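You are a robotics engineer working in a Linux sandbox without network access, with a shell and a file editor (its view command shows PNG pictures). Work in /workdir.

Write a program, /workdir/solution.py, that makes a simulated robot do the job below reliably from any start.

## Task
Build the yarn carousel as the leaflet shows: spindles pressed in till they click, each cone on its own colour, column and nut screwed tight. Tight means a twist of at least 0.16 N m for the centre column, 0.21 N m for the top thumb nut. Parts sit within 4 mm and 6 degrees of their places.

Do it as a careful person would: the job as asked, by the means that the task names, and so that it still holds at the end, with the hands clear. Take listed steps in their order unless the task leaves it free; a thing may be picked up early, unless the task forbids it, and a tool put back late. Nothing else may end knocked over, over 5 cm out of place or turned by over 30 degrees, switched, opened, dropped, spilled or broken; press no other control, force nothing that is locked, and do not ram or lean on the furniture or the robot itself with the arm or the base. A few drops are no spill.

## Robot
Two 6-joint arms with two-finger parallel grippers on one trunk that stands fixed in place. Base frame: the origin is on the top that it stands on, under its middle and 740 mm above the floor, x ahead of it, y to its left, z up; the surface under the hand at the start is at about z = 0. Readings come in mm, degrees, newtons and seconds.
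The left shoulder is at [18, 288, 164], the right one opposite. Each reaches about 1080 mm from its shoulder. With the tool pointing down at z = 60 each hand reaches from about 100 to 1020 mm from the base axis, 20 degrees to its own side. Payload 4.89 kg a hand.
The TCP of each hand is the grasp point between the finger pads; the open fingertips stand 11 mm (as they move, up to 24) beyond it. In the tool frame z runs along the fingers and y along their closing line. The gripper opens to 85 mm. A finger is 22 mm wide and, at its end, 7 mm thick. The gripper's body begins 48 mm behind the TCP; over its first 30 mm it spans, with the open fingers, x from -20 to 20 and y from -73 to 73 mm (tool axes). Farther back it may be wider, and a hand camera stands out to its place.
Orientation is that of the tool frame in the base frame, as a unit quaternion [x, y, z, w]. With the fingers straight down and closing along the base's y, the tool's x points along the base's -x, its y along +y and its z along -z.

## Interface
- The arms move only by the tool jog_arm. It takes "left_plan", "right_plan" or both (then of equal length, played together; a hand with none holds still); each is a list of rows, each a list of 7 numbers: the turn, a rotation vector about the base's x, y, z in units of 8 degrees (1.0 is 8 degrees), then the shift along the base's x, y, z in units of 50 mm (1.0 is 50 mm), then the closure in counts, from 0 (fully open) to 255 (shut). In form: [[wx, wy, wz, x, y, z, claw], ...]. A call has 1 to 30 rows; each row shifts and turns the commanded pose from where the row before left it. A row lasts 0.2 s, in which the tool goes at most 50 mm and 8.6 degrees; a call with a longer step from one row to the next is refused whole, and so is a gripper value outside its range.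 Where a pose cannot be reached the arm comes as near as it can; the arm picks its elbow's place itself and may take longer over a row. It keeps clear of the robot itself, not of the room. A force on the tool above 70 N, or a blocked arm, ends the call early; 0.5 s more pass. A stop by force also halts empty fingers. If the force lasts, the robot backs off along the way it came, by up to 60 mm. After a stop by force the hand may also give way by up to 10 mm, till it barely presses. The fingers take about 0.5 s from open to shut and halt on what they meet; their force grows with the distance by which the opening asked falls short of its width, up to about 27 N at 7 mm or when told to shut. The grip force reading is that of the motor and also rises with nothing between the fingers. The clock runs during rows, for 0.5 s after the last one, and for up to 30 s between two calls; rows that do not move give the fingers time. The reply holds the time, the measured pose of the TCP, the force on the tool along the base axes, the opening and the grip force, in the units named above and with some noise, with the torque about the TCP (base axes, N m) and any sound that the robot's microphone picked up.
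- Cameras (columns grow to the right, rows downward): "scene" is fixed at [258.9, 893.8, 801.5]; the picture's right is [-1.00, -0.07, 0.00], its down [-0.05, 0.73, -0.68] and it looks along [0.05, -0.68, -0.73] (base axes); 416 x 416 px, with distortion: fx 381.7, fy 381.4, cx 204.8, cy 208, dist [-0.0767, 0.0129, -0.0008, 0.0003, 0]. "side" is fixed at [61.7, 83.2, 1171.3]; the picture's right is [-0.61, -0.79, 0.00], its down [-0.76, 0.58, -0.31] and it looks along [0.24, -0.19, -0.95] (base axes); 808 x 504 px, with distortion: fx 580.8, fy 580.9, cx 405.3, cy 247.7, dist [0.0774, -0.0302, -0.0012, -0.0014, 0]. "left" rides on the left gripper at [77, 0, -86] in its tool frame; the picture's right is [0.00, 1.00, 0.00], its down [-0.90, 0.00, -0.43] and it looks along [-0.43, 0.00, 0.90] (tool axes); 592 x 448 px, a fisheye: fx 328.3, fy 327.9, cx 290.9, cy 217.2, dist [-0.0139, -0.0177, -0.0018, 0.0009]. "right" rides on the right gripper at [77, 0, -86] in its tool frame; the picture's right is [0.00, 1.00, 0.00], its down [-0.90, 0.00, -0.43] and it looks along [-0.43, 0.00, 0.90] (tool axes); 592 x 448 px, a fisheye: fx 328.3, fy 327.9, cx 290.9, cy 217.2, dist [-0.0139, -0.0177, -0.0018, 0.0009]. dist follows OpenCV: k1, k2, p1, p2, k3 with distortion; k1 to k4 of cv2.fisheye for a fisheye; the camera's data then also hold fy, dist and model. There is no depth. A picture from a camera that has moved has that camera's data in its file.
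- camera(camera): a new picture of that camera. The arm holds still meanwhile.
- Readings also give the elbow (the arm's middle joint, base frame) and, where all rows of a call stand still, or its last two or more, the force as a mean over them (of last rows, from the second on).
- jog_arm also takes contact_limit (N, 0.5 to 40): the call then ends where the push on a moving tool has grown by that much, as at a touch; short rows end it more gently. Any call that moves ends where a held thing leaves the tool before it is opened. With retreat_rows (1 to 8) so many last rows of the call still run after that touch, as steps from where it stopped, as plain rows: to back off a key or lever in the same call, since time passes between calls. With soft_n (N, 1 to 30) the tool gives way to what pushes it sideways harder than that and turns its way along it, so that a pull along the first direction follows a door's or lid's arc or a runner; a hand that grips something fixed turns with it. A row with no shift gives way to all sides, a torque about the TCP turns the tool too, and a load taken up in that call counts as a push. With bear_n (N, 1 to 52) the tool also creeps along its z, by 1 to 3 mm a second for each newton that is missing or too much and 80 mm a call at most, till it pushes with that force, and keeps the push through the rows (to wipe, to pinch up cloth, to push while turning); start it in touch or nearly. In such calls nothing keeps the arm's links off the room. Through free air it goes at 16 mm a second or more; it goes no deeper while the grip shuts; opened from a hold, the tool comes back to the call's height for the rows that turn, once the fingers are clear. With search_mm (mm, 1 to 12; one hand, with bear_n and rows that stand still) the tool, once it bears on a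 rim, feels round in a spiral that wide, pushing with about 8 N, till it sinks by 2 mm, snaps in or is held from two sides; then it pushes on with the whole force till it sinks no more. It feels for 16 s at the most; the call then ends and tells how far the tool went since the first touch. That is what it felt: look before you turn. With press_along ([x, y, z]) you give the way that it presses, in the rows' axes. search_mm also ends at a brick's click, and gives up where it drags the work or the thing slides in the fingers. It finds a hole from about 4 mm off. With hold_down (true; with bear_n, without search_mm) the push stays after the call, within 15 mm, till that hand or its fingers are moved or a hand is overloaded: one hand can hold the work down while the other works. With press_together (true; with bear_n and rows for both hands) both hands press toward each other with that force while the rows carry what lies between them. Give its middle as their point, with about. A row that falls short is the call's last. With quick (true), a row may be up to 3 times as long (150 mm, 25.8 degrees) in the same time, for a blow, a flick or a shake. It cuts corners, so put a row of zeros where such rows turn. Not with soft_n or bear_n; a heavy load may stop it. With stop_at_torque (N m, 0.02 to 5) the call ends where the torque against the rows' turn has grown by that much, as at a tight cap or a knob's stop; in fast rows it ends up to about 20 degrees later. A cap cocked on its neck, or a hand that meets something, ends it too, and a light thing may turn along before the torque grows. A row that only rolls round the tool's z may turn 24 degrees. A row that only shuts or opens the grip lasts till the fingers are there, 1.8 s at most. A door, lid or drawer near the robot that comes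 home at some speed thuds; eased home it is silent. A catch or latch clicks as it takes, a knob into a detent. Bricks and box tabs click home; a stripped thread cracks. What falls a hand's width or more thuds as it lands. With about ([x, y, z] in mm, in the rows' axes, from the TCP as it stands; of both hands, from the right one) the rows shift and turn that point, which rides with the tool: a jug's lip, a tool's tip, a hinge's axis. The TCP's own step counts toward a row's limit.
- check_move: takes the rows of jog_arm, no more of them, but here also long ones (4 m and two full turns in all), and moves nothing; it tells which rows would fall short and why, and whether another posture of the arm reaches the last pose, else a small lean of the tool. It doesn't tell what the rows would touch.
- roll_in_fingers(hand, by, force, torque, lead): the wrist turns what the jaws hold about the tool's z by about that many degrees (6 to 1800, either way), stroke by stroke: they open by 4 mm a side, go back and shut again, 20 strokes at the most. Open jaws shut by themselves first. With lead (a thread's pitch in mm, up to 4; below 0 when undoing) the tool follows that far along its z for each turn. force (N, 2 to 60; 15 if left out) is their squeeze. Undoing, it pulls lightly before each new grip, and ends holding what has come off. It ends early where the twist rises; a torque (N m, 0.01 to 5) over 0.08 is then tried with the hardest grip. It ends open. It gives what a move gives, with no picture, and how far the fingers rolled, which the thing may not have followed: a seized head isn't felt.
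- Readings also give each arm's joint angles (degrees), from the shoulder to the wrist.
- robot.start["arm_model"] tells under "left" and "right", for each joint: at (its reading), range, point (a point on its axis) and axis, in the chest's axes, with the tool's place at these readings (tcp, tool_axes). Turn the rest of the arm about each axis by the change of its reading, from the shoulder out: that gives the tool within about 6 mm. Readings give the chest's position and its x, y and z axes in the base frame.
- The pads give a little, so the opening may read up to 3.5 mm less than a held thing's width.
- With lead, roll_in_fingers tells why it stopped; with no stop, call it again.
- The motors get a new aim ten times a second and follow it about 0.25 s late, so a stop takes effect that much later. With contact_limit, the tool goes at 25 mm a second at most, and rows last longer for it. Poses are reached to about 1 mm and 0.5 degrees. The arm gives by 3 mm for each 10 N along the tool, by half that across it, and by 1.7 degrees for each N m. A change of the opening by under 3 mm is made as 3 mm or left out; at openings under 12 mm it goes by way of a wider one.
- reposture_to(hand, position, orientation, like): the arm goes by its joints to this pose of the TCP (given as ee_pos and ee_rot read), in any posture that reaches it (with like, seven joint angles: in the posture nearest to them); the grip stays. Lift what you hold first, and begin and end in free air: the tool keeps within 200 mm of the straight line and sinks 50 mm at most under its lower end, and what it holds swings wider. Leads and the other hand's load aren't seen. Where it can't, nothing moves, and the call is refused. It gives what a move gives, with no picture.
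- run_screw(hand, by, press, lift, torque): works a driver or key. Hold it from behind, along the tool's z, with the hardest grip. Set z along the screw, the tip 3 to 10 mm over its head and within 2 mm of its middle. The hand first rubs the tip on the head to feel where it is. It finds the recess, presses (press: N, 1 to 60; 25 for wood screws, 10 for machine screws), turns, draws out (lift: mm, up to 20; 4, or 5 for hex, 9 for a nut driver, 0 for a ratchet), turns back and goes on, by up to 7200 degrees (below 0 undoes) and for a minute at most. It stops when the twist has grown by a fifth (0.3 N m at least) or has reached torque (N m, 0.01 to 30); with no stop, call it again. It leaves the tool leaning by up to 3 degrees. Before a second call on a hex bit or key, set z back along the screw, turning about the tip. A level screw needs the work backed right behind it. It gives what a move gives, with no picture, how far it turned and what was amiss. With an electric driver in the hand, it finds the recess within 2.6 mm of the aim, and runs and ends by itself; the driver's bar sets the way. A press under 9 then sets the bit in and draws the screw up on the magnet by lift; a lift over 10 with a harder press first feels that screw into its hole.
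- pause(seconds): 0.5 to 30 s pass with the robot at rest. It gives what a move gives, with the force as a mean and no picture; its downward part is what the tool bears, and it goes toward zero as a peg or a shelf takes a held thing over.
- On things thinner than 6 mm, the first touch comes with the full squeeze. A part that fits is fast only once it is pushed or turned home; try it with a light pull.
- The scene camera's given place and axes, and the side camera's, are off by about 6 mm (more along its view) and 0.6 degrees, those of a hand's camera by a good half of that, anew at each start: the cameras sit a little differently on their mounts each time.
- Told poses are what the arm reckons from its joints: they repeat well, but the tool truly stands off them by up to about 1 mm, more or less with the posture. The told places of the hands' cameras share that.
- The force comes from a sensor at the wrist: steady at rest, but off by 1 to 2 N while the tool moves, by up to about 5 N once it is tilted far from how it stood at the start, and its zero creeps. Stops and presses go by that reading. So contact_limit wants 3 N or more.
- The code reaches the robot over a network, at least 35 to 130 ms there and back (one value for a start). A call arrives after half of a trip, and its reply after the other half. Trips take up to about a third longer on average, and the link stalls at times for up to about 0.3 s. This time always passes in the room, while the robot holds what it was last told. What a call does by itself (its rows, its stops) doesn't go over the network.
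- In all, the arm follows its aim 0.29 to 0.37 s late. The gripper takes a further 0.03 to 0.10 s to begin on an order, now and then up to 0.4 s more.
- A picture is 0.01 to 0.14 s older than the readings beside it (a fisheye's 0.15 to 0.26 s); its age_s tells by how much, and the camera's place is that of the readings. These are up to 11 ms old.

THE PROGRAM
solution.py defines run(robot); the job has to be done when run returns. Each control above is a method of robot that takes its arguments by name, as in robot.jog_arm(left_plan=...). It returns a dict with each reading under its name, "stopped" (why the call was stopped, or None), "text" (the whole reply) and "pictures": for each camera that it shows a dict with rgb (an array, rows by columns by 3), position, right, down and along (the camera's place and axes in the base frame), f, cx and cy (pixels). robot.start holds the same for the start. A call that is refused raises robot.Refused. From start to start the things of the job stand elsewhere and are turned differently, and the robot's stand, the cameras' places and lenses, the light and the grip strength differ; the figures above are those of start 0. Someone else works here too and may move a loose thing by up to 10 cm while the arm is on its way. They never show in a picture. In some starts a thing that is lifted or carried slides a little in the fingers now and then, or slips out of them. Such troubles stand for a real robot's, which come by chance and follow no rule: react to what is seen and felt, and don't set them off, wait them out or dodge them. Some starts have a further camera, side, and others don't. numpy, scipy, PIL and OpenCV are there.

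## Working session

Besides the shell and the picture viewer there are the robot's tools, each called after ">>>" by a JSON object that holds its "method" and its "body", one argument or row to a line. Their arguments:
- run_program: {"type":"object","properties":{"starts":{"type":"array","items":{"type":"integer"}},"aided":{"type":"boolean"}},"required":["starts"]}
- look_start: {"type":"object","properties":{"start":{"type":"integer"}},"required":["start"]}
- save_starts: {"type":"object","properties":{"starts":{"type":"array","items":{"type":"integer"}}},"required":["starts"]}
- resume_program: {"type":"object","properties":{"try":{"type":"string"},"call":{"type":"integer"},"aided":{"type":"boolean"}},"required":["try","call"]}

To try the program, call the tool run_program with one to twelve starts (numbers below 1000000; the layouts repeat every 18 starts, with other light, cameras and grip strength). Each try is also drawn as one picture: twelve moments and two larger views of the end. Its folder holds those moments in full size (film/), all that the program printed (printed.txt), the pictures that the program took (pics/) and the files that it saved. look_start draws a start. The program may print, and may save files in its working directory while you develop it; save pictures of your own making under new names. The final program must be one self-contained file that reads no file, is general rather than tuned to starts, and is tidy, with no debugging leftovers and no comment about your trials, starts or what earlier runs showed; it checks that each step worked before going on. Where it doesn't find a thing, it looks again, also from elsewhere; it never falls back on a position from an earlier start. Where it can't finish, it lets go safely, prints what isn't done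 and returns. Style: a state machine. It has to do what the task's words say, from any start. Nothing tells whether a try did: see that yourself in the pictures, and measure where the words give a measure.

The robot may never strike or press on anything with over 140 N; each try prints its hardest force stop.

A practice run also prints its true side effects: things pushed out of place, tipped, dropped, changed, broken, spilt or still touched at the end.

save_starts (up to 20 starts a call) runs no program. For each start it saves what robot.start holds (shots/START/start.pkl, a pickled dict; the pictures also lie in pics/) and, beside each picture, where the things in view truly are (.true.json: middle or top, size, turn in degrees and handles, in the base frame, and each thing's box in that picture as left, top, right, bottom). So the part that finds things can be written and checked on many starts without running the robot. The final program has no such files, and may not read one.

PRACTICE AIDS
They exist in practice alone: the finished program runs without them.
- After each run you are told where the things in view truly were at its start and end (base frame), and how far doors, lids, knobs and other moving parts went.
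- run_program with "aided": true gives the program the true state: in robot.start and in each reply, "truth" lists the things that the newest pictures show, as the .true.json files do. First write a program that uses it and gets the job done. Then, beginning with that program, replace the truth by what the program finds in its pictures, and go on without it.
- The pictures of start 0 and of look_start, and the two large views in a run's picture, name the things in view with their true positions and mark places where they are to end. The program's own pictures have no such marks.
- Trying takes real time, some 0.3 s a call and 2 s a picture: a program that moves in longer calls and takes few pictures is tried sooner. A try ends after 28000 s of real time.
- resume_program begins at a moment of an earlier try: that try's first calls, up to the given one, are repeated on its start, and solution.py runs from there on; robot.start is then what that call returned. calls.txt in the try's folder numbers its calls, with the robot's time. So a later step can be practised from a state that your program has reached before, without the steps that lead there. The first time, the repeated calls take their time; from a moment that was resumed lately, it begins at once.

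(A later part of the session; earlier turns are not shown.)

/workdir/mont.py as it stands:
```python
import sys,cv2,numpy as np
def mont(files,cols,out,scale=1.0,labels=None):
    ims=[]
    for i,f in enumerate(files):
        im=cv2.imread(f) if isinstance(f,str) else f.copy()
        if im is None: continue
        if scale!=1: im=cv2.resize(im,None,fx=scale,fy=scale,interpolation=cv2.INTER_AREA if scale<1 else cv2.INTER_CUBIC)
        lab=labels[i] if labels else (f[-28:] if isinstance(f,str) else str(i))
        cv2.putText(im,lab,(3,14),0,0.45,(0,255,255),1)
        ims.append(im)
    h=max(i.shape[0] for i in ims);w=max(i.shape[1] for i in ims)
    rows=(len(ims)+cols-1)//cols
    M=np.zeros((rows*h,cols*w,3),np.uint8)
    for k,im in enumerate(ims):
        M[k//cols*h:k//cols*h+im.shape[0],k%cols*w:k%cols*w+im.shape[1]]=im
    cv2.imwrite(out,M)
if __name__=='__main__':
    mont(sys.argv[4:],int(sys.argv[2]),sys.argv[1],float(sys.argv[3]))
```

View /workdir/v/a.png

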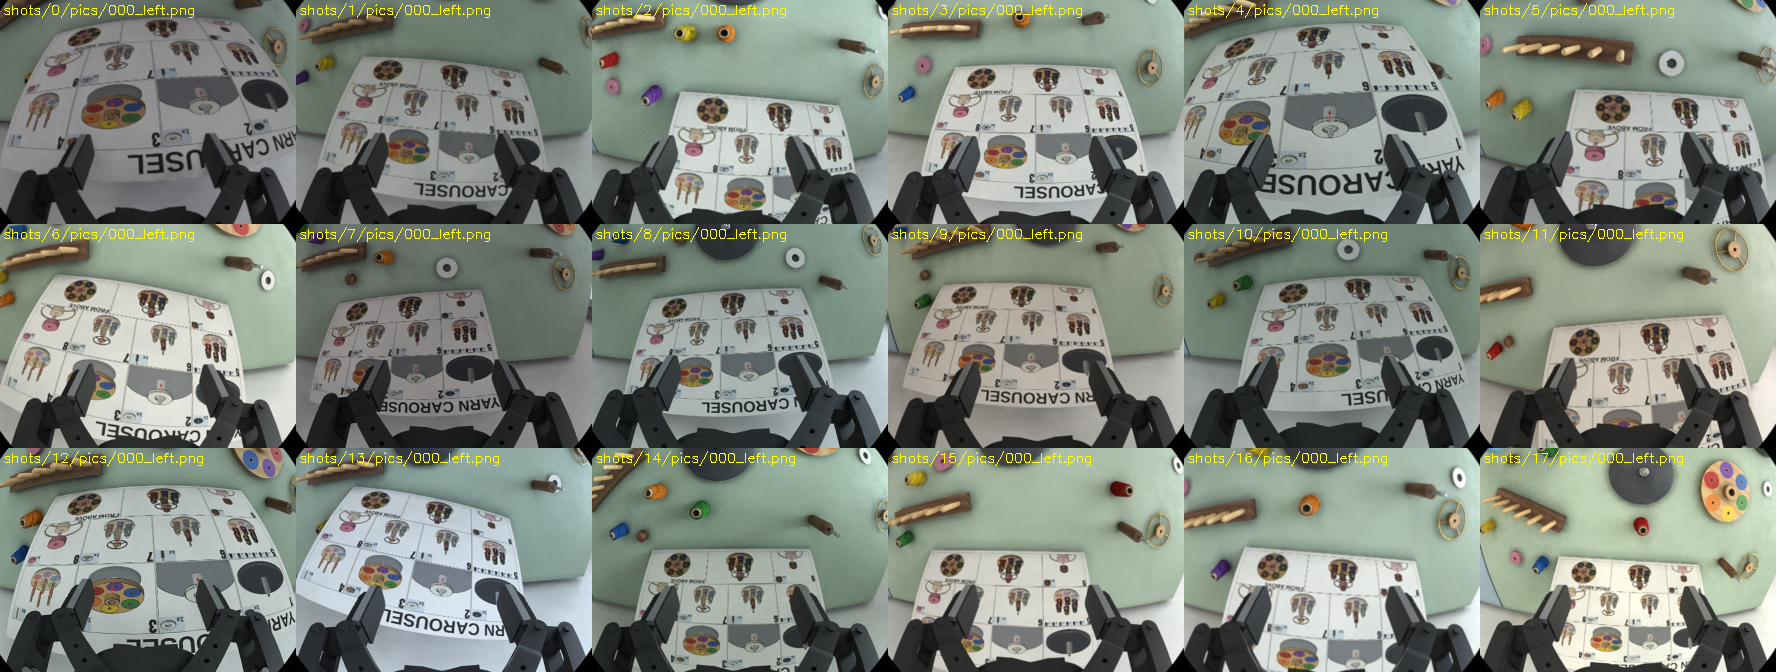

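```bash
mkdir -p /workdir/src; cd /workdir/src; cat > p0.py <<'E'
"""Builds the yarn carousel with two arms, guided by the cameras on their hands.

Lengths are in mm and angles in degrees, in the base frame. A pose of a hand is the vector
(x, y, z, yaw, pitch): at pitch 0 the fingers point down, and a negative pitch leans the hand
so that its camera comes to lie on top.
"""
import itertools
from dataclasses import dataclass, field

import cv2
import numpy as np
from scipy import ndimage
from scipy.optimize import linear_sum_assignment
from scipy.spatial.transform import Rotation

UP = np.array([0.0, 0.0, 1.0])


class Setback(Exception):
    """A step did not work out; the state machine looks again and retries."""


def wrap(angle):
    return (angle + 180.0) % 360.0 - 180.0


def unit(v):
    return v / np.maximum(np.linalg.norm(v, axis=-1, keepdims=True), 1e-9)


def toward(angle):
    """Level unit vectors of the given bearings."""
    a = np.radians(angle)
    return np.stack([np.cos(a), np.sin(a), np.zeros_like(a)], -1)


def bearing(v):
    return np.degrees(np.arctan2(v[..., 1], v[..., 0]))


def apart(a, b):
    """Level distance of two places."""
    return float(np.hypot(a[0] - b[0], a[1] - b[1]))


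def pose_at(place, yaw, pitch=0.0):
    return np.array([place[0], place[1], place[2], yaw, pitch], float)


def shifted(pose, by):
    return pose + np.array([by[0], by[1], by[2], 0.0, 0.0])


def axes_of(poses):
    """The tool's axes at the given poses, as the columns of rotation matrices."""
    ahead, pitch = toward(poses[..., 3]), np.radians(poses[..., 4:5])
    x = -np.cos(pitch) * ahead - np.sin(pitch) * UP
    z = np.sin(pitch) * ahead - np.cos(pitch) * UP
    return np.stack([x, toward(poses[..., 3] + 90.0), z], -1)


def backed_off(pose, distance):
    return shifted(pose, -distance * axes_of(pose)[:, 2])


def between(a, b, count):
    return a + np.linspace(0.0, 1.0, count)[:, None] * (b - a)

E
cat > p1.py <<'E'

# ---------------------------------------------------------------------------------------------
# Room to move: the hand and the arm as balls, the things about them as posts and a wedge
# ---------------------------------------------------------------------------------------------

FULL_OPENING = 85.0
UPPER_ARM, FOREARM, WRIST_LINK, WRIST_TO_TCP = 425.0, 392.0, 100.0, 242.0
SHOULDER_SIDE, FOREARM_SIDE, WRIST_SIDE = 138.0, 7.0, 134.0
TRUNK_POSTS = [(0, 0, 54, 55), (65, 0, 34, 104), (20, 0, 34, 104), (-40, 0, 60, 700)]
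LEAFLET_HALF_WIDTH, LEAFLET_LENGTH, LEAFLET_SLOPE = 195.0, 285.0, 57.0


def fingertip(opening):
    """How far the fingertips stand beyond the TCP."""
    return float(np.interp(opening, [0, 35, 55, 70, 85], [24.0, 23.2, 19.9, 16.2, 11.2]))


def hand_balls(opening):
    """The hand as balls (x, y, z, radius) in the tool frame."""
    tip, half = fingertip(opening), opening / 2
    balls = [(0, 0, -110, 40), (0, 0, -150, 42), (0, 0, -195, 45), (0, 0, -68, 21),
             (85, 0, -100, 22), (55, 0, -115, 16), (-40, 0, -100, 22)]
    for side in (-1, 1):
        for x in (-7, 0, 7):
            balls += [(x, side * (half + out), tip - back, radius)
                      for back, out, radius in ((4, 3.5, 4.2), (12, 4.5, 5.2), (21, 5.5, 6), (31, 7, 8))]
        balls += [(0, side * (half + 13), tip - 47, 15), (0, side * (32 + 0.6 * half), -50, 19),
                  (0, side * (44 + 0.3 * half), -72, 20), (0, side * 22, -68, 21)]
    return np.array(balls, float)


def string_of_balls(a, b, radius, count):
    centres = a[..., None, :] + np.linspace(0, 1, count)[:, None] * (b - a)[..., None, :]
    return np.concatenate([centres, np.full(centres.shape[:-1] + (1,), float(radius))], -1)


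def placed_balls(balls, poses):
    centres = poses[:, None, :3] + np.einsum('nij,mj->nmi', axes_of(poses), balls[:, :3])
    return np.concatenate([centres, np.broadcast_to(balls[:, 3:], centres.shape[:2] + (1,))], -1)


def gap_to_posts(balls, posts):
    """Per pose, the least gap between balls and upright posts (x, y, radius, top)."""
    if not len(posts):
        return np.full(len(balls), np.inf)
    side = np.hypot(balls[..., None, 0] - posts[:, 0], balls[..., None, 1] - posts[:, 1]) - posts[:, 2]
    above = balls[..., None, 2] - posts[:, 3]
    gap = np.where((side > 0) & (above > 0), np.hypot(side, above), np.maximum(side, above))
    return (gap - balls[..., 3:]).min((1, 2))


def gap_between(balls, others):
    centres = np.linalg.norm(balls[:, :, None, :3] - others[:, None, :, :3], axis=-1)
    return (centres - balls[:, :, None, 3] - others[:, None, :, 3]).min((1, 2))


@dataclass
class Easel:
    """The leaflet on its stand: the middle of its lower edge and the bearing that it leans to."""
    front: np.ndarray
    yaw: float

    def corners(self, margin=0.0):
        slope = np.radians(LEAFLET_SLOPE)
        rise = np.cos(slope) * toward(self.yaw) + np.sin(slope) * UP
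        across = (LEAFLET_HALF_WIDTH + margin) * toward(self.yaw + 90.0)
        low, high = self.front - margin * rise, self.front + (LEAFLET_LENGTH + margin) * rise
        return np.array([low - across, low + across, high + across, high - across])

    def gap(self, balls):
        """Per pose, the least gap to the easel and to the wall behind it."""
        slope = np.radians(LEAFLET_SLOPE)
        offset = balls[..., :3] - self.front
        deep, side = offset @ toward(self.yaw), np.abs(offset @ toward(self.yaw + 90.0)) - LEAFLET_HALF_WIDTH
        face = np.maximum(np.maximum(offset[..., 2] * np.cos(slope) - deep * np.sin(slope), -deep),
                          offset[..., 2] - LEAFLET_LENGTH * np.sin(slope))
        gap = np.where((side > 0) & (face > 0), np.hypot(side, face), np.maximum(side, face))
        return (np.minimum(gap, 235.0 - deep) - balls[..., 3]).min(1)


@dataclass
class Obstacles:
    posts: np.ndarray
    easel: Easel
    other_arm: np.ndarray


# ---------------------------------------------------------------------------------------------
# An arm: its posture, its routes and its moves
# ---------------------------------------------------------------------------------------------

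class Arm:
    def __init__(self, robot, side):
        self.robot, self.side = robot, side
        self.outward = 1.0 if side == 'left' else -1.0
        self.base = np.add(robot.start['chest position'], robot.start['arm_model'][side]['point'][0])
        self.reply = robot.start
        self.asked_opening = self.opening
        self.mount = np.zeros(6)
        self.adopt_pose()

    @property
    def place(self):
        return np.array(self.reply[self.side + '_ee_pos'], float)

    @property
    def axes(self):
        return Rotation.from_quat(self.reply[self.side + '_ee_rot']).as_matrix()

    @property
    def opening(self):
        return float(self.reply[self.side + '_opening'])

    @property
    def force(self):
        return np.array(self.reply[self.side + '_wrist_force'], float)

    @property
    def pose(self):
        """The commanded pose."""
        axes = self.aim_axes
        yaw = bearing(axes[:, 1]) - 90.0
        return pose_at(self.aim, yaw, np.degrees(np.arctan2(axes[:, 2] @ toward(yaw), -axes[2, 2])))

    def adopt_pose(self):
        self.aim, self.aim_axes = self.place, self.axes

    def posture(self, poses):
        """Heading, wrist roll, reachability and the links as balls, for each pose."""
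        axes = axes_of(poses)
        wrist = poses[:, :3] - WRIST_TO_TCP * axes[:, :, 2]
        reach = np.hypot(*(wrist - self.base)[:, :2].T)
        heading = bearing(wrist - self.base) + self.outward * np.degrees(
            np.arcsin(np.minimum(WRIST_SIDE / reach, 1.0)))
        ahead, inward = toward(heading), toward(heading - self.outward * 90.0)
        link = unit(np.cross(axes[:, :, 2], toward(heading + 90.0)))
        roll = np.degrees(np.arctan2(-(link * axes[:, :, 1]).sum(1), -(link * axes[:, :, 0]).sum(1)))
        knuckle = wrist - WRIST_LINK * link
        out, up = ((knuckle - self.base) * ahead).sum(1), knuckle[:, 2] - self.base[2]
        span = np.hypot(out, up)
        rise = np.arctan2(up, out) + np.arccos(np.clip(
            (span ** 2 + UPPER_ARM ** 2 - FOREARM ** 2) / (2 * span * UPPER_ARM), -1, 1))
        elbow = self.base + UPPER_ARM * (np.cos(rise)[:, None] * ahead + np.sin(rise)[:, None] * UP)
        hinge = knuckle - (WRIST_SIDE - FOREARM_SIDE) * inward
        shoulder = self.base + SHOULDER_SIDE * inward
        reachable = (reach > WRIST_SIDE + 30) & (span > 130) & (span < 800) & (np.abs(roll) < 168)
        near = np.concatenate([string_of_balls(shoulder - 60 * inward, shoulder + 15 * inward, 64, 3),
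                               string_of_balls(shoulder, elbow + SHOULDER_SIDE * inward, 56, 7)], 1)
        far = np.concatenate([string_of_balls(elbow + FOREARM_SIDE * inward, hinge, 50, 7),
                              string_of_balls(hinge, knuckle, 48, 3), string_of_balls(knuckle, wrist, 50, 3)], 1)
        return heading, roll, reachable, near, far

    def balls(self):
        """The whole arm where it stands, as an obstacle to the other one."""
        pose = self.pose[None]
        near, far = self.posture(pose)[3:]
        return np.concatenate([near, far, placed_balls(hand_balls(FULL_OPENING)[::3], pose)], 1)

    def gaps(self, poses, balls, obstacles):
        """Per pose, the least gap that the hand, its load and the arm keep to everything else."""
        _, _, reachable, near, far = self.posture(poses)
        hand = placed_balls(balls, poses)
        moving = np.concatenate([hand, far], 1)
        gaps = [gap_to_posts(moving, obstacles.posts), gap_between(hand, near),
                gap_between(np.concatenate([moving, near], 1), obstacles.other_arm) - 10.0,
                (moving[..., 2] - moving[..., 3])[:, moving[0, :, 3] > 12].min(1)]
        if obstacles.easel is not None:
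            gaps.append(obstacles.easel.gap(moving) - 5.0)
        return np.where(reachable, np.min(gaps, 0), -100.0)

    def swing(self, a, b, bulge=0.0, count=12):
        """A path from pose a to pose b that goes round the arm's base and spares the wrist's stops."""
        ends = np.array([a, b])
        wrist = ends[:, :3] - WRIST_TO_TCP * axes_of(ends)[:, :, 2] - self.base
        heading = self.posture(ends)[0]
        polar = np.c_[np.hypot(wrist[:, 0], wrist[:, 1]), bearing(wrist), ends[:, 2],
                      heading + wrap(ends[:, 3] - heading), ends[:, 4]]
        path = between(*polar, count)
        radius = path[:, 0] + bulge * np.sin(np.linspace(0, np.pi, count))
        path[:, :2] = (self.base + radius[:, None] * toward(path[:, 1]) + WRIST_TO_TCP * axes_of(path)[:, :, 2])[:, :2]
        return path

    def routes(self, a, b, balls, obstacles):
        """Clear ways from pose a to pose b, the lowest first; each is a list of legs."""
        def raised(pose, height):
            return backed_off(pose, max(height - pose[2], 0.0) / np.cos(np.radians(pose[4])) * (abs(pose[4]) < 50)) \
                + [0, 0, max(height - pose[2], 0.0) * (abs(pose[4]) >= 50), 0, 0]

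        at_ends = self.gaps(np.array([a, b]), balls, obstacles)
        lowest = min(a[2], b[2])
        for height in lowest + np.array([0, 25, 50, 80, 110, 150, 200, 260, 330]):
            for bulge in (0.0, -70.0, 70.0):
                top_a, top_b = raised(a, height), raised(b, height)
                legs = [between(a, top_a, 5), self.swing(top_a, top_b, bulge), between(top_b, b, 5)]
                dense = self.swing(top_a, top_b, bulge, 34)
                way = np.r_[0, np.cumsum(np.linalg.norm(np.diff(dense[:, :3], axis=0), axis=1))]
                wanted = np.minimum(np.minimum(at_ends[0] - 4 + 0.2 * way, at_ends[1] - 4 + 0.2 * way[::-1]), 22.0)
                if ((self.gaps(dense, balls, obstacles) >= wanted).all()
                        and self.gaps(legs[0], balls, obstacles).min() >= min(at_ends[0] - 2, 6.0)
                        and self.gaps(legs[2], balls, obstacles).min() >= min(at_ends[1] - 2, 6.0)):
                    yield legs
                    break

    def rows_through(self, poses, opening):
        places = np.vstack([self.aim, poses[:, :3]])
        turns = Rotation.from_matrix(np.concatenate([self.aim_axes[None], axes_of(poses)]))
        claw = float(np.clip(round(255 * (1 - opening / FULL_OPENING)), 0, 255))
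        return np.c_[(turns[1:] * turns[:-1].inv()).as_rotvec(degrees=True) / 8.0,
                     np.diff(places, axis=0) / 50.0, np.full(len(poses), claw)].tolist()

    def can_pass(self, poses, opening):
        """Asks the robot whether the arm gets through these poses without meeting itself."""
        try:
            reply = self.robot.check_move(**{self.side + '_plan': self.rows_through(poses, opening)})
        except self.robot.Refused:
            return False
        return 'would fall short' not in reply['text']

    def follow(self, legs, step=42.0, rest=0, **options):
        """Moves along legs of poses, easing in and out of each; tells whether nothing stopped it."""
        poses = []
        for leg in legs:
            change = np.abs(np.diff(leg, axis=0))
            effort = np.maximum(np.linalg.norm(change[:, :3], axis=1) / step, np.hypot(*change[:, 3:].T) / 7.5)
            done = np.r_[0, np.cumsum(effort)]
            if done[-1] > 1e-3:
                count = int(np.ceil(done[-1])) + (2 if done[-1] > 1 else 0)
                pace = np.minimum(np.minimum(np.arange(1, count + 1), np.arange(count, 0, -1)) / 3.0, 1.0)
                marks = np.cumsum(pace) / pace.sum() * done[-1]
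                poses += list(np.stack([np.interp(marks, done, column) for column in leg.T], 1))
        poses += [legs[-1][-1]] * max(rest, not poses)
        for chunk in np.array_split(np.array(poses), -(-len(poses) // 30)):
            self.reply = self.robot.jog_arm(
                **{self.side + '_plan': self.rows_through(chunk, self.asked_opening)}, **options)
            self.aim, self.aim_axes = chunk[-1, :3].copy(), axes_of(chunk[-1])
            if self.reply['stopped'] or 'out of reach' in self.reply['text']:
                self.adopt_pose()
                return False
        if 'bear_n' in options or np.linalg.norm(self.aim - self.place) > 2.5:
            self.adopt_pose()
        return True

    def line(self, goal, **options):
        start = self.pose
        start[3] = goal[3] + wrap(start[3] - goal[3])
        return self.follow([np.array([start, goal])], **options)

    def set_opening(self, opening, rest=3):
        self.asked_opening = opening
        return self.line(self.pose, rest=rest)

    def travel(self, goal, balls, obstacles, **options):
        """Takes the lowest clear route to the goal; None where there is none."""
        for legs in itertools.islice(self.routes(self.pose, goal, balls, obstacles), 5):
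            if self.can_pass(np.vstack([legs[0][-1], legs[1][1:], goal]), self.asked_opening):
                return self.follow(legs, **options)
        return None

E
cat > t_collect.py <<'E'

def run(robot):
    arms={s:Arm(robot,s) for s in ('left','right')}
    foot=np.array([t for t in robot.start['truth'] if 'foot' in t['name']][0]['centre'],float); foot[2]=12
    posts=np.array(TRUNK_POSTS+[(a.base[0],a.base[1],r,t) for a in arms.values() for r,t in ((76,100),(62,235))]+[(350,0,900,135)],float)
    def obst(a):
        o=arms['left' if a.side=='right' else 'right']
        return Obstacles(posts,None,o.balls())
    def polar(a,r,ang,z,rel=0,pitch=0):
        p=a.base+r*toward(a.outward*ang); p[2]=z
        return pose_at(p,a.outward*ang+rel,pitch)
    for a in arms.values():
        p=a.pose; p[2]=400; a.line(p)
    for a in arms.values():
        print('park',a.travel(polar(a,380,15,400),hand_balls(85),obst(a)))
    for a in arms.values():
        for r,ang in ((270,25),(400,-15),(330,-50),(300,-80)):
            ok=a.travel(polar(a,r,ang,390,0,-25),hand_balls(85),obst(a),rest=3)
            print(a.side,r,ang,ok,a.place,a.reply[a.side+'_joint angles'],a.reply[a.side+'_elbow'],np.round(a.posture(a.pose[None])[:2],1).ravel())
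            robot.camera(camera=a.side)
        posts[-1,3]=70
        h=bearing(foot-a.base)+a.outward*15
        for rel,hh,pitch in ((0,240,0),(-85,130,0),(0,130,-20),(85,130,0)):
            ok=a.travel(pose_at(foot+[0,0,hh],h+rel,pitch),hand_balls(85),obst(a),rest=3)
            print(a.side,rel,ok,a.place)
            robot.camera(camera=a.side)
        print('park',a.travel(polar(a,380,15,400),hand_balls(85),obst(a)))
        posts[-1,3]=135
E
cat p0.py p1.py t_collect.py > ../solution.py; cd ..; python3 -c "import solution"
```

```text
(no output)
```

>>> {"method": "run_program", "body": {
  "starts": [0],
  "aided": true
}}

```text
start 0: the program ran to its end; ended at 74 s after 58 calls; force stops 0; side effects: none; picture: runs/017_start0/film.png
truly, at the start (base frame, mm): iron foot middle [372.0, 73.0, 34.0], turned -5.0 degrees; thrust ring middle [326.0, 562.0, 4.0], turned -24.0 degrees; turntable middle [250.0, 345.0, 17.0], turned -84.0 degrees; yarn cone middle [218.0, 33.0, 32.0], turned -105.0 degrees; yarn cone middle [137.0, -294.0, 32.0], turned 117.0 degrees; yarn cone middle [634.0, -176.0, 32.0], turned -30.0 degrees; yarn cone middle [254.0, -335.0, 32.0], turned 9.0 degrees; yarn cone middle [109.0, 68.0, 32.0], turned -72.0 degrees; yarn cone middle [133.0, -111.0, 32.0], turned -108.0 degrees; yarn guide middle [549.0, 450.0, 8.0], turned 4.0 degrees; felt needle pad middle [336.0, -129.0, 8.0], turned -169.0 degrees; centre column middle [463.0, 314.0, 64.0], turned -33.0 degrees; cone spindle middle [420.0, -115.0, 56.0], turned 8.0 degrees; cone spindle middle [426.0, -156.0, 56.0], turned 8.0 degrees; cone spindle middle [432.0, -198.0, 56.0], turned 8.0 degrees; cone spindle middle [438.0, -239.0, 56.0],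 turned 8.0 degrees
truly, at the end (base frame, mm): iron foot middle [372.0, 73.0, 34.0], turned -5.0 degrees; thrust ring middle [326.0, 562.0, 4.0], turned -24.0 degrees; turntable middle [250.0, 345.0, 17.0], turned -84.0 degrees; yarn cone middle [218.0, 33.0, 32.0], turned -105.0 degrees; yarn cone middle [137.0, -294.0, 32.0], turned 117.0 degrees; yarn cone middle [634.0, -176.0, 32.0], turned -30.0 degrees; yarn cone middle [254.0, -335.0, 32.0], turned 9.0 degrees; yarn cone middle [109.0, 68.0, 32.0], turned -72.0 degrees; yarn cone middle [133.0, -111.0, 32.0], turned -108.0 degrees; yarn guide middle [549.0, 450.0, 8.0], turned 4.0 degrees; felt needle pad middle [336.0, -129.0, 8.0], turned -169.0 degrees; centre column middle [463.0, 314.0, 64.0], turned -33.0 degrees; cone spindle middle [420.0, -115.0, 56.0], turned 8.0 degrees; cone spindle middle [426.0, -156.0, 56.0], turned 8.0 degrees; cone spindle middle [432.0, -198.0, 56.0], turned 8.0 degrees; cone spindle middle [438.0, -239.0, 56.0], turned 8.0 degrees
park True
park True
left 270 25 True [304.3 534.3 390.3] [-46.2, -17.7, 0.0, 95.8, 54.8, 98.7, -19.5] [-25.0, 321.8, 569.0] [ 46.1 -19.3]
left 400 -15 True [445.8 316.4 389.9] [-0.5, 0.8, 0.0, 80.2, 56.7, 96.4, -14.1] [66.0, 413.1, 589.2] [  0.5 -14.1]
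left 330 -50 True [271.4 167.1 390. ] [32.0, -9.2, 0.0, 89.5, 56.5, 97.4, -16.6] [-1.0, 450.0, 584.0] [-31.9 -16.5]
left 300 -80 True [111.3 124.5 389.9] [60.7, -13.4, 0.0, 92.8, 55.8, 98.2, -17.5] [6.0, 502.0, 577.8] [-60.5 -17.8]
left 0 True [371.3  72.9 252.4]
left -85 True [371.5  72.4 142. ]
left 0 True [371.5  73.1 142.1]
left 85 True [371.9  73.1 141.4]
park True
right 270 25 True [ 304.8 -534.   390.4] [-46.2, -17.6, 0.0, 95.7, 54.7, 98.6, -19.6] [-24.0, -322.2, 569.3] [-46.1  19.3]
right 400 -15 True [ 446.5 -316.6  390. ] [-0.4, 0.8, 0.0, 80.2, 56.8, 96.6, -14.1] [66.0, -413.0, 589.2] [-0.5 14.1]
right 330 -50 True [ 271.9 -167.   390.1] [31.9, -9.2, 0.0, 89.4, 56.5, 97.4, -16.7] [-1.0, -450.1, 584.0] [31.9 16.5]
right 300 -80 True [ 111.6 -124.8  389.9] [60.5, -13.3, 0.0, 92.8, 55.7, 98.0, -17.7] [6.0, -502.1, 577.9] [60.5 17.8]
right 0 True [371.3  72.9 252.1]
right -85 True [371.9  73.3 141.8]
right 0 True [371.5  73.3 141.9]
right 85 True [371.4  73.2 142.3]
park True
```

```bash
cd /workdir; ls runs/017_start0/pics | tr '\n' ' '; cat runs/017_start0/pics/$(ls runs/017_start0/pics | grep json | tail -1); python3 mont.py v/a.png 4 0.75 $(ls runs/017_start0/pics/*.png | grep -v 000_)
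```

```text
000_left.json 000_left.png 000_right.json 000_right.png 000_scene.json 000_scene.png 000_side.json 000_side.png 010_left.json 010_left.png 014_left.json 014_left.png 017_left.json 017_left.png 021_left.json 021_left.png 024_left.json 024_left.png 028_left.json 028_left.png 031_left.json 031_left.png 035_left.json 035_left.png 041_right.json 041_right.png 044_right.json 044_right.png 048_right.json 048_right.png 051_right.json 051_right.png 055_right.json 055_right.png 058_right.json 058_right.png 062_right.json 062_right.png 065_right.json 065_right.png {"position": [420.0, 12.9, 228.3], "right": [-0.7905, -0.6125, 0.0027], "down": [-0.5517, 0.7139, 0.4311], "along": [-0.2659, 0.3393, -0.9023], "f": 328.3, "cx": 290.9, "cy": 217.2, "fy": 327.9, "dist": [-0.0139, -0.0177, -0.0018, 0.0009], "model": "fisheye", "age_s": 0.225}
```

View /workdir/v/a.png

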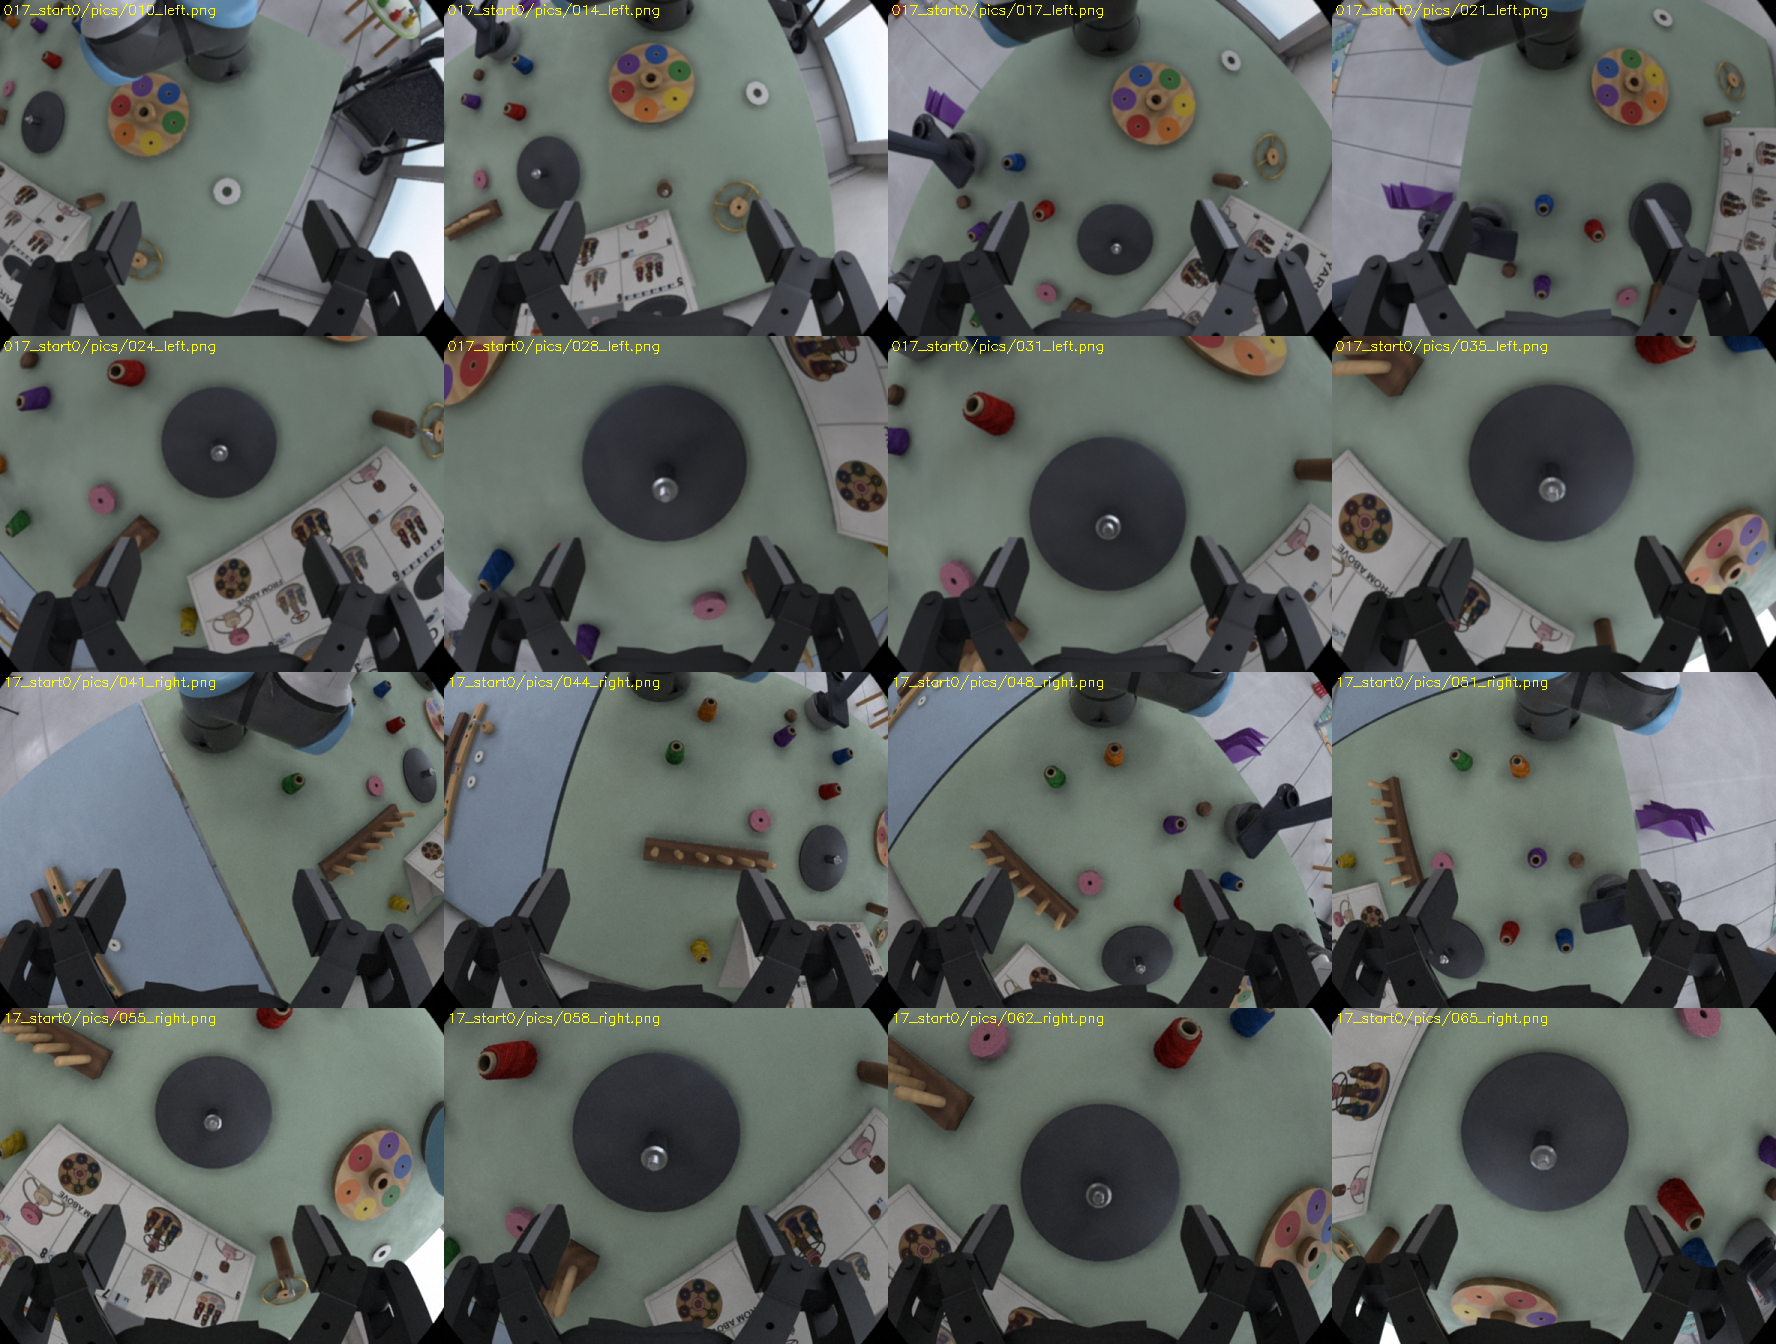

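```bash
cd /workdir/src; cat > t_collect.py <<'E'

def run(robot):
    import pickle
    log=[]
    def pic(a,tag):
        r=robot.camera(camera=a.side); p=dict(r['pictures'][a.side]); p['rgb']=cv2.imencode('.png',p['rgb'])[1]
        log.append(dict(tag=tag,side=a.side,pic=p,truth=r.get('truth'),place=a.place,axes=a.axes,opening=a.opening,pose=a.pose))
    arms={s:Arm(robot,s) for s in ('left','right')}
    truth=robot.start['truth']
    foot=np.array([t for t in truth if 'foot' in t['name']][0]['centre'],float); foot[2]=12
    posts=np.array(TRUNK_POSTS+[(a.base[0],a.base[1],r,t) for a in arms.values() for r,t in ((76,100),(62,235))]+[(t['centre'][0],t['centre'][1],t['size'][0]/2,t['foot_top_z'][1]) for t in truth]+[(350,0,900,135)],float)
    easel=Easel(np.array([540.,0,0]),0.)
    def obst(a,e=None):
        o=arms['left' if a.side=='right' else 'right']
        return Obstacles(posts,e,o.balls())
    def polar(a,r,ang,z,rel=0,pitch=0):
        p=a.base+r*toward(a.outward*ang); p[2]=z
        return pose_at(p,a.outward*ang+rel,pitch)
    for a in arms.values():
        p=a.pose; p[2]=400; a.line(p)
    for a in arms.values():
        a.travel(polar(a,380,15,400),hand_balls(85),obst(a))
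    for a in arms.values():
        for r,ang in ((300,25),(470,5),(480,-28),(330,-45),(300,-80)):
            ok=a.travel(polar(a,r,ang,390,0,-25),hand_balls(85),obst(a),rest=3)
            pic(a,'survey')
        posts[-1,3]=1
        h=bearing(foot-a.base)+a.outward*15
        for rel,hh,pitch in ((0,240,0),(-85,130,0),(0,130,-20),(85,130,0)):
            ok=a.travel(pose_at(foot+[0,0,hh],h+rel,pitch),hand_balls(85),obst(a),rest=3)
            if ok: pic(a,'foot')
        seen={}
        for t in truth:
            c=np.array(t['centre'],float); c[2]=t['foot_top_z'][1]+45
            if 'foot' in t['name'] or (c[1]>80)!=(a.side=='left') or c[0]>560 or (c[0]>470 and -330<c[1]<300): continue
            k=seen[t['name']]=seen.get(t['name'],0)+1
            if k>(3 if 'yarn cone' in t['name'] else 2): continue
            for pitch in (0,-30):
                g=backed_off(pose_at(c-[0,0,45],bearing(c-a.base)+(25 if k==2 else 0),pitch),50)
                if a.gaps(g[None],hand_balls(85),obst(a))[0]>5 and a.travel(g,hand_balls(85),obst(a),rest=3):
                    pic(a,t['name']); break
        posts[-1,3]=135
        p=backed_off(a.pose,100); a.line(p)
        if not a.travel(polar(a,380,15,400),hand_balls(85),obst(a)): print('no park')
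    pickle.dump(log,open('log.pkl','wb'))
E
cat p0.py p1.py t_collect.py > ../solution.py; cd ..; python3 -c "import solution"
```

```text
(no output)
```

>>> {"method": "run_program", "body": {
  "starts": [18,19,20,21,22,23],
  "aided": true
}}

```text
start 18: the program ran to its end; ended at 114 s after 96 calls; force stops 0; side effects: none; picture: runs/018_start18/film.png
truly, at the start (base frame, mm): iron foot middle [372.0, 73.0, 34.0], turned -5.0 degrees; thrust ring middle [326.0, 562.0, 4.0], turned -24.0 degrees; turntable middle [250.0, 345.0, 17.0], turned -84.0 degrees; yarn cone middle [218.0, 33.0, 32.0], turned -105.0 degrees; yarn cone middle [137.0, -294.0, 32.0], turned 117.0 degrees; yarn cone middle [634.0, -176.0, 32.0], turned -30.0 degrees; yarn cone middle [254.0, -335.0, 32.0], turned 9.0 degrees; yarn cone middle [109.0, 68.0, 32.0], turned -72.0 degrees; yarn cone middle [133.0, -111.0, 32.0], turned -108.0 degrees; yarn guide middle [549.0, 450.0, 8.0], turned 4.0 degrees; felt needle pad middle [336.0, -129.0, 8.0], turned -169.0 degrees; centre column middle [463.0, 314.0, 64.0], turned -33.0 degrees; cone spindle middle [420.0, -115.0, 56.0], turned 8.0 degrees; cone spindle middle [426.0, -156.0, 56.0], turned 8.0 degrees; cone spindle middle [432.0, -198.0, 56.0], turned 8.0 degrees; cone spindle middle [438.0, -239.0, 56.0], turned 8.0 degrees
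truly, at the end (base frame, mm): iron foot middle [372.0, 73.0, 34.0], turned -5.0 degrees; thrust ring middle [326.0, 562.0, 4.0], turned -24.0 degrees; turntable middle [250.0, 345.0, 17.0], turned -84.0 degrees; yarn cone middle [218.0, 33.0, 32.0], turned -105.0 degrees; yarn cone middle [137.0, -294.0, 32.0], turned 117.0 degrees; yarn cone middle [634.0, -176.0, 32.0], turned -30.0 degrees; yarn cone middle [254.0, -335.0, 32.0], turned 9.0 degrees; yarn cone middle [109.0, 68.0, 32.0], turned -72.0 degrees; yarn cone middle [133.0, -111.0, 32.0], turned -108.0 degrees; yarn guide middle [549.0, 450.0, 8.0], turned 4.0 degrees; felt needle pad middle [336.0, -129.0, 8.0], turned -169.0 degrees; centre column middle [463.0, 314.0, 64.0], turned -33.0 degrees; cone spindle middle [420.0, -115.0, 56.0], turned 8.0 degrees; cone spindle middle [426.0, -156.0, 56.0], turned 8.0 degrees; cone spindle middle [432.0, -198.0, 56.0], turned 8.0 degrees; cone spindle middle [438.0, -239.0, 56.0], turned 8.0 degrees

start 19: the program ran to its end; ended at 120 s after 96 calls; force stops 0; side effects: none; picture: runs/018_start19/film.png
truly, at the start (base frame, mm): iron foot middle [306.0, 79.0, 34.0], turned 4.0 degrees; thrust ring middle [219.0, 501.0, 4.0], turned 56.0 degrees; turntable middle [261.0, 314.0, 17.0], turned 30.0 degrees; yarn cone middle [252.0, -312.0, 32.0], turned 104.0 degrees; yarn cone middle [257.0, -48.0, 32.0], turned -147.0 degrees; yarn cone middle [522.0, -257.0, 32.0], turned 41.0 degrees; yarn cone middle [95.0, -93.0, 32.0], turned 142.0 degrees; yarn cone middle [314.0, -199.0, 32.0], turned -87.0 degrees; yarn cone middle [552.0, -383.0, 32.0], turned -87.0 degrees; yarn guide middle [384.0, 555.0, 8.0], turned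 -151.0 degrees; felt needle pad middle [384.0, -359.0, 8.0], turned -141.0 degrees; centre column middle [527.0, 344.0, 64.0], turned 28.0 degrees; cone spindle middle [435.0, -75.0, 56.0], turned 0.0 degrees; cone spindle middle [435.0, -117.0, 56.0], turned 0.0 degrees; cone spindle middle [435.0, -159.0, 56.0], turned 0.0 degrees; cone spindle middle [435.0, -201.0, 56.0], turned 0.0 degrees
truly, at the end (base frame, mm): iron foot middle [363.0, 47.0, 34.0], turned 4.0 degrees; thrust ring middle [219.0, 501.0, 4.0], turned 56.0 degrees; turntable middle [261.0, 314.0, 17.0], turned 30.0 degrees; yarn cone middle [252.0, -312.0, 32.0], turned 104.0 degrees; yarn cone middle [257.0, -48.0, 32.0], turned -147.0 degrees; yarn cone middle [522.0, -257.0, 32.0], turned 41.0 degrees; yarn cone middle [95.0, -93.0, 32.0], turned 142.0 degrees; yarn cone middle [314.0, -199.0, 32.0], turned -87.0 degrees; yarn cone middle [552.0, -383.0, 32.0], turned -87.0 degrees; yarn guide middle [384.0, 555.0, 8.0], turned -151.0 degrees; felt needle pad middle [384.0, -359.0, 8.0], turned -141.0 degrees; centre column middle [527.0, 344.0, 64.0], turned 28.0 degrees; cone spindle middle [435.0, -75.0, 56.0], turned 0.0 degrees; cone spindle middle [435.0, -117.0, 56.0], turned 0.0 degrees; cone spindle middle [435.0, -159.0, 56.0], turned 0.0 degrees; cone spindle middle [435.0, -201.0, 56.0], turned 0.0 degrees

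start 20: the program ran to its end; ended at 114 s after 96 calls; force stops 0; side effects: none; picture: runs/018_start20/film.png
truly, at the start (base frame, mm): iron foot middle [245.0, -48.0, 34.0], turned -1.0 degrees; thrust ring middle [236.0, 394.0, 4.0], turned -135.0 degrees; turntable middle [130.0, 216.0, 17.0], turned -18.0 degrees; yarn cone middle [418.0, -382.0, 32.0], turned 172.0 degrees; yarn cone middle [389.0, -71.0, 32.0], turned 33.0 degrees; yarn cone middle [384.0, -155.0, 32.0], turned 49.0 degrees; yarn cone middle [88.0, -125.0, 32.0], turned 123.0 degrees; yarn cone middle [237.0, -330.0, 32.0], turned 22.0 degrees; yarn cone middle [521.0, -253.0, 32.0], turned 19.0 degrees; yarn guide middle [471.0, 367.0, 8.0], turned -20.0 degrees; felt needle pad middle [495.0, -403.0, 8.0], turned -46.0 degrees; centre column middle [385.0, 218.0, 64.0], turned 31.0 degrees; cone spindle middle [340.0, -232.0, 56.0], turned -5.0 degrees; cone spindle middle [336.0, -274.0, 56.0], turned -5.0 degrees; cone spindle middle [333.0, -316.0, 56.0], turned -5.0 degrees; cone spindle middle [330.0, -358.0, 56.0], turned -5.0 degrees
truly, at the end (base frame, mm): iron foot middle [245.0, -48.0, 34.0], turned -1.0 degrees; thrust ring middle [236.0, 394.0, 4.0], turned -135.0 degrees; turntable middle [130.0, 216.0, 17.0], turned -18.0 degrees; yarn cone middle [418.0, -382.0, 32.0], turned 172.0 degrees; yarn cone middle [389.0, -71.0, 32.0], turned 33.0 degrees; yarn cone middle [384.0, -155.0, 32.0], turned 49.0 degrees; yarn cone middle [88.0, -125.0, 32.0], turned 123.0 degrees; yarn cone middle [237.0, -330.0, 32.0], turned 22.0 degrees; yarn cone middle [521.0, -253.0, 32.0], turned 19.0 degrees; yarn guide middle [471.0, 367.0, 8.0], turned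 -20.0 degrees; felt needle pad middle [587.0, -398.0, 8.0], turned -37.0 degrees; centre column middle [385.0, 218.0, 64.0], turned 31.0 degrees; cone spindle middle [340.0, -232.0, 56.0], turned -5.0 degrees; cone spindle middle [336.0, -274.0, 56.0], turned -5.0 degrees; cone spindle middle [333.0, -316.0, 56.0], turned -5.0 degrees; cone spindle middle [330.0, -358.0, 56.0], turned -5.0 degrees

start 21: the program ran to its end; ended at 114 s after 93 calls; force stops 0; side effects: none; picture: runs/018_start21/film.png
truly, at the start (base frame, mm): iron foot middle [175.0, -12.0, 34.0], turned -90.0 degrees; thrust ring middle [310.0, 390.0, 4.0], turned -75.0 degrees; turntable middle [256.0, 184.0, 17.0], turned 4.0 degrees; yarn cone middle [259.0, -131.0, 32.0], turned 88.0 degrees; yarn cone middle [441.0, 29.0, 32.0], turned 27.0 degrees; yarn cone middle [349.0, -446.0, 32.0], turned -91.0 degrees; yarn cone middle [320.0, 18.0, 32.0], turned 30.0 degrees; yarn cone middle [610.0, -340.0, 32.0], turned 127.0 degrees; yarn cone middle [178.0, -208.0, 32.0], turned 134.0 degrees; yarn guide middle [536.0, 401.0, 8.0], turned -62.0 degrees; felt needle pad middle [531.0, -258.0, 8.0], turned 9.0 degrees; centre column middle [435.0, 186.0, 64.0], turned -28.0 degrees; cone spindle middle [452.0, -97.0, 56.0], turned -10.0 degrees; cone spindle middle [445.0, -139.0, 56.0], turned -10.0 degrees; cone spindle middle [437.0, -180.0, 56.0], turned -10.0 degrees; cone spindle middle [430.0, -221.0, 56.0], turned -10.0 degrees
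truly, at the end (base frame, mm): iron foot middle [175.0, -12.0, 34.0], turned -90.0 degrees; thrust ring middle [310.0, 390.0, 4.0], turned -75.0 degrees; turntable middle [256.0, 184.0, 17.0], turned 4.0 degrees; yarn cone middle [259.0, -131.0, 32.0], turned 88.0 degrees; yarn cone middle [441.0, 29.0, 32.0], turned 27.0 degrees; yarn cone middle [349.0, -446.0, 32.0], turned -91.0 degrees; yarn cone middle [320.0, 18.0, 32.0], turned 30.0 degrees; yarn cone middle [610.0, -340.0, 32.0], turned 127.0 degrees; yarn cone middle [178.0, -208.0, 32.0], turned 134.0 degrees; yarn guide middle [536.0, 401.0, 8.0], turned -62.0 degrees; felt needle pad middle [531.0, -258.0, 8.0], turned 9.0 degrees; centre column middle [435.0, 186.0, 64.0], turned -28.0 degrees; cone spindle middle [452.0, -97.0, 56.0], turned -10.0 degrees; cone spindle middle [445.0, -139.0, 56.0], turned -10.0 degrees; cone spindle middle [437.0, -180.0, 56.0], turned -10.0 degrees; cone spindle middle [430.0, -221.0, 56.0], turned -10.0 degrees

start 22: the program ran to its end; ended at 121 s after 96 calls; force stops 0; side effects: none; picture: runs/018_start22/film.png
truly, at the start (base frame, mm): iron foot middle [214.0, 144.0, 34.0], turned -175.0 degrees; thrust ring middle [153.0, 579.0, 4.0], turned 29.0 degrees; turntable middle [272.0, 391.0, 17.0], turned 86.0 degrees; yarn cone middle [364.0, 168.0, 32.0], turned -42.0 degrees; yarn cone middle [130.0, -51.0, 32.0], turned 151.0 degrees; yarn cone middle [156.0, -149.0, 32.0], turned 123.0 degrees; yarn cone middle [277.0, -207.0, 32.0], turned 32.0 degrees; yarn cone middle [340.0, 78.0, 32.0], turned -171.0 degrees; yarn cone middle [544.0, -203.0, 32.0], turned 165.0 degrees; yarn guide middle [295.0, 591.0, 8.0], turned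 -70.0 degrees; felt needle pad middle [183.0, -263.0, 8.0], turned 109.0 degrees; centre column middle [520.0, 335.0, 64.0], turned -31.0 degrees; cone spindle middle [393.0, -27.0, 56.0], turned 1.0 degrees; cone spindle middle [393.0, -69.0, 56.0], turned 1.0 degrees; cone spindle middle [394.0, -111.0, 56.0], turned 1.0 degrees; cone spindle middle [394.0, -153.0, 56.0], turned 1.0 degrees
truly, at the end (base frame, mm): iron foot middle [214.0, 144.0, 34.0], turned -175.0 degrees; thrust ring middle [153.0, 579.0, 4.0], turned 29.0 degrees; turntable middle [272.0, 391.0, 17.0], turned 86.0 degrees; yarn cone middle [364.0, 168.0, 32.0], turned -42.0 degrees; yarn cone middle [130.0, -51.0, 32.0], turned 151.0 degrees; yarn cone middle [156.0, -149.0, 32.0], turned 123.0 degrees; yarn cone middle [277.0, -207.0, 32.0], turned 32.0 degrees; yarn cone middle [340.0, 78.0, 32.0], turned -171.0 degrees; yarn cone middle [544.0, -203.0, 32.0], turned 165.0 degrees; yarn guide middle [295.0, 591.0, 8.0], turned -70.0 degrees; felt needle pad middle [183.0, -263.0, 8.0], turned 109.0 degrees; centre column middle [520.0, 335.0, 64.0], turned -31.0 degrees; cone spindle middle [393.0, -27.0, 56.0], turned 1.0 degrees; cone spindle middle [393.0, -69.0, 56.0], turned 1.0 degrees; cone spindle middle [394.0, -111.0, 56.0], turned 1.0 degrees; cone spindle middle [394.0, -153.0, 56.0], turned 1.0 degrees

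start 23: the program ran to its end; ended at 117 s after 96 calls; force stops 0; side effects: none; picture: runs/018_start23/film.png
truly, at the start (base frame, mm): iron foot middle [190.0, -47.0, 34.0], turned 176.0 degrees; thrust ring middle [449.0, 24.0, 4.0], turned 118.0 degrees; turntable middle [199.0, 221.0, 17.0], turned 171.0 degrees; yarn cone middle [192.0, -400.0, 32.0], turned -78.0 degrees; yarn cone middle [518.0, -415.0, 32.0], turned 12.0 degrees; yarn cone middle [548.0, -324.0, 32.0], turned 52.0 degrees; yarn cone middle [254.0, -293.0, 32.0], turned 16.0 degrees; yarn cone middle [163.0, -563.0, 32.0], turned -108.0 degrees; yarn cone middle [251.0, -177.0, 32.0], turned -112.0 degrees; yarn guide middle [415.0, 325.0, 8.0], turned 177.0 degrees; felt needle pad middle [368.0, -445.0, 8.0], turned -31.0 degrees; centre column middle [412.0, 214.0, 64.0], turned 18.0 degrees; cone spindle middle [428.0, -79.0, 56.0], turned -8.0 degrees; cone spindle middle [422.0, -121.0, 56.0], turned -8.0 degrees; cone spindle middle [416.0, -162.0, 56.0], turned -8.0 degrees; cone spindle middle [410.0, -204.0, 56.0], turned -8.0 degrees
truly, at the end (base frame, mm): iron foot middle [190.0, -47.0, 34.0], turned 176.0 degrees; thrust ring middle [449.0, 24.0, 4.0], turned 118.0 degrees; turntable middle [199.0, 221.0, 17.0], turned 171.0 degrees; yarn cone middle [192.0, -400.0, 32.0], turned -78.0 degrees; yarn cone middle [518.0, -415.0, 32.0], turned 12.0 degrees; yarn cone middle [548.0, -324.0, 32.0], turned 52.0 degrees; yarn cone middle [254.0, -293.0, 32.0], turned 16.0 degrees; yarn cone middle [163.0, -563.0, 32.0], turned -108.0 degrees; yarn cone middle [251.0, -177.0, 32.0], turned -112.0 degrees; yarn guide middle [415.0, 325.0, 8.0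], turned 177.0 degrees; felt needle pad middle [368.0, -445.0, 8.0], turned -31.0 degrees; centre column middle [412.0, 214.0, 64.0], turned 18.0 degrees; cone spindle middle [428.0, -79.0, 56.0], turned -8.0 degrees; cone spindle middle [422.0, -121.0, 56.0], turned -8.0 degrees; cone spindle middle [416.0, -162.0, 56.0], turned -8.0 degrees; cone spindle middle [410.0, -204.0, 56.0], turned -8.0 degrees
```

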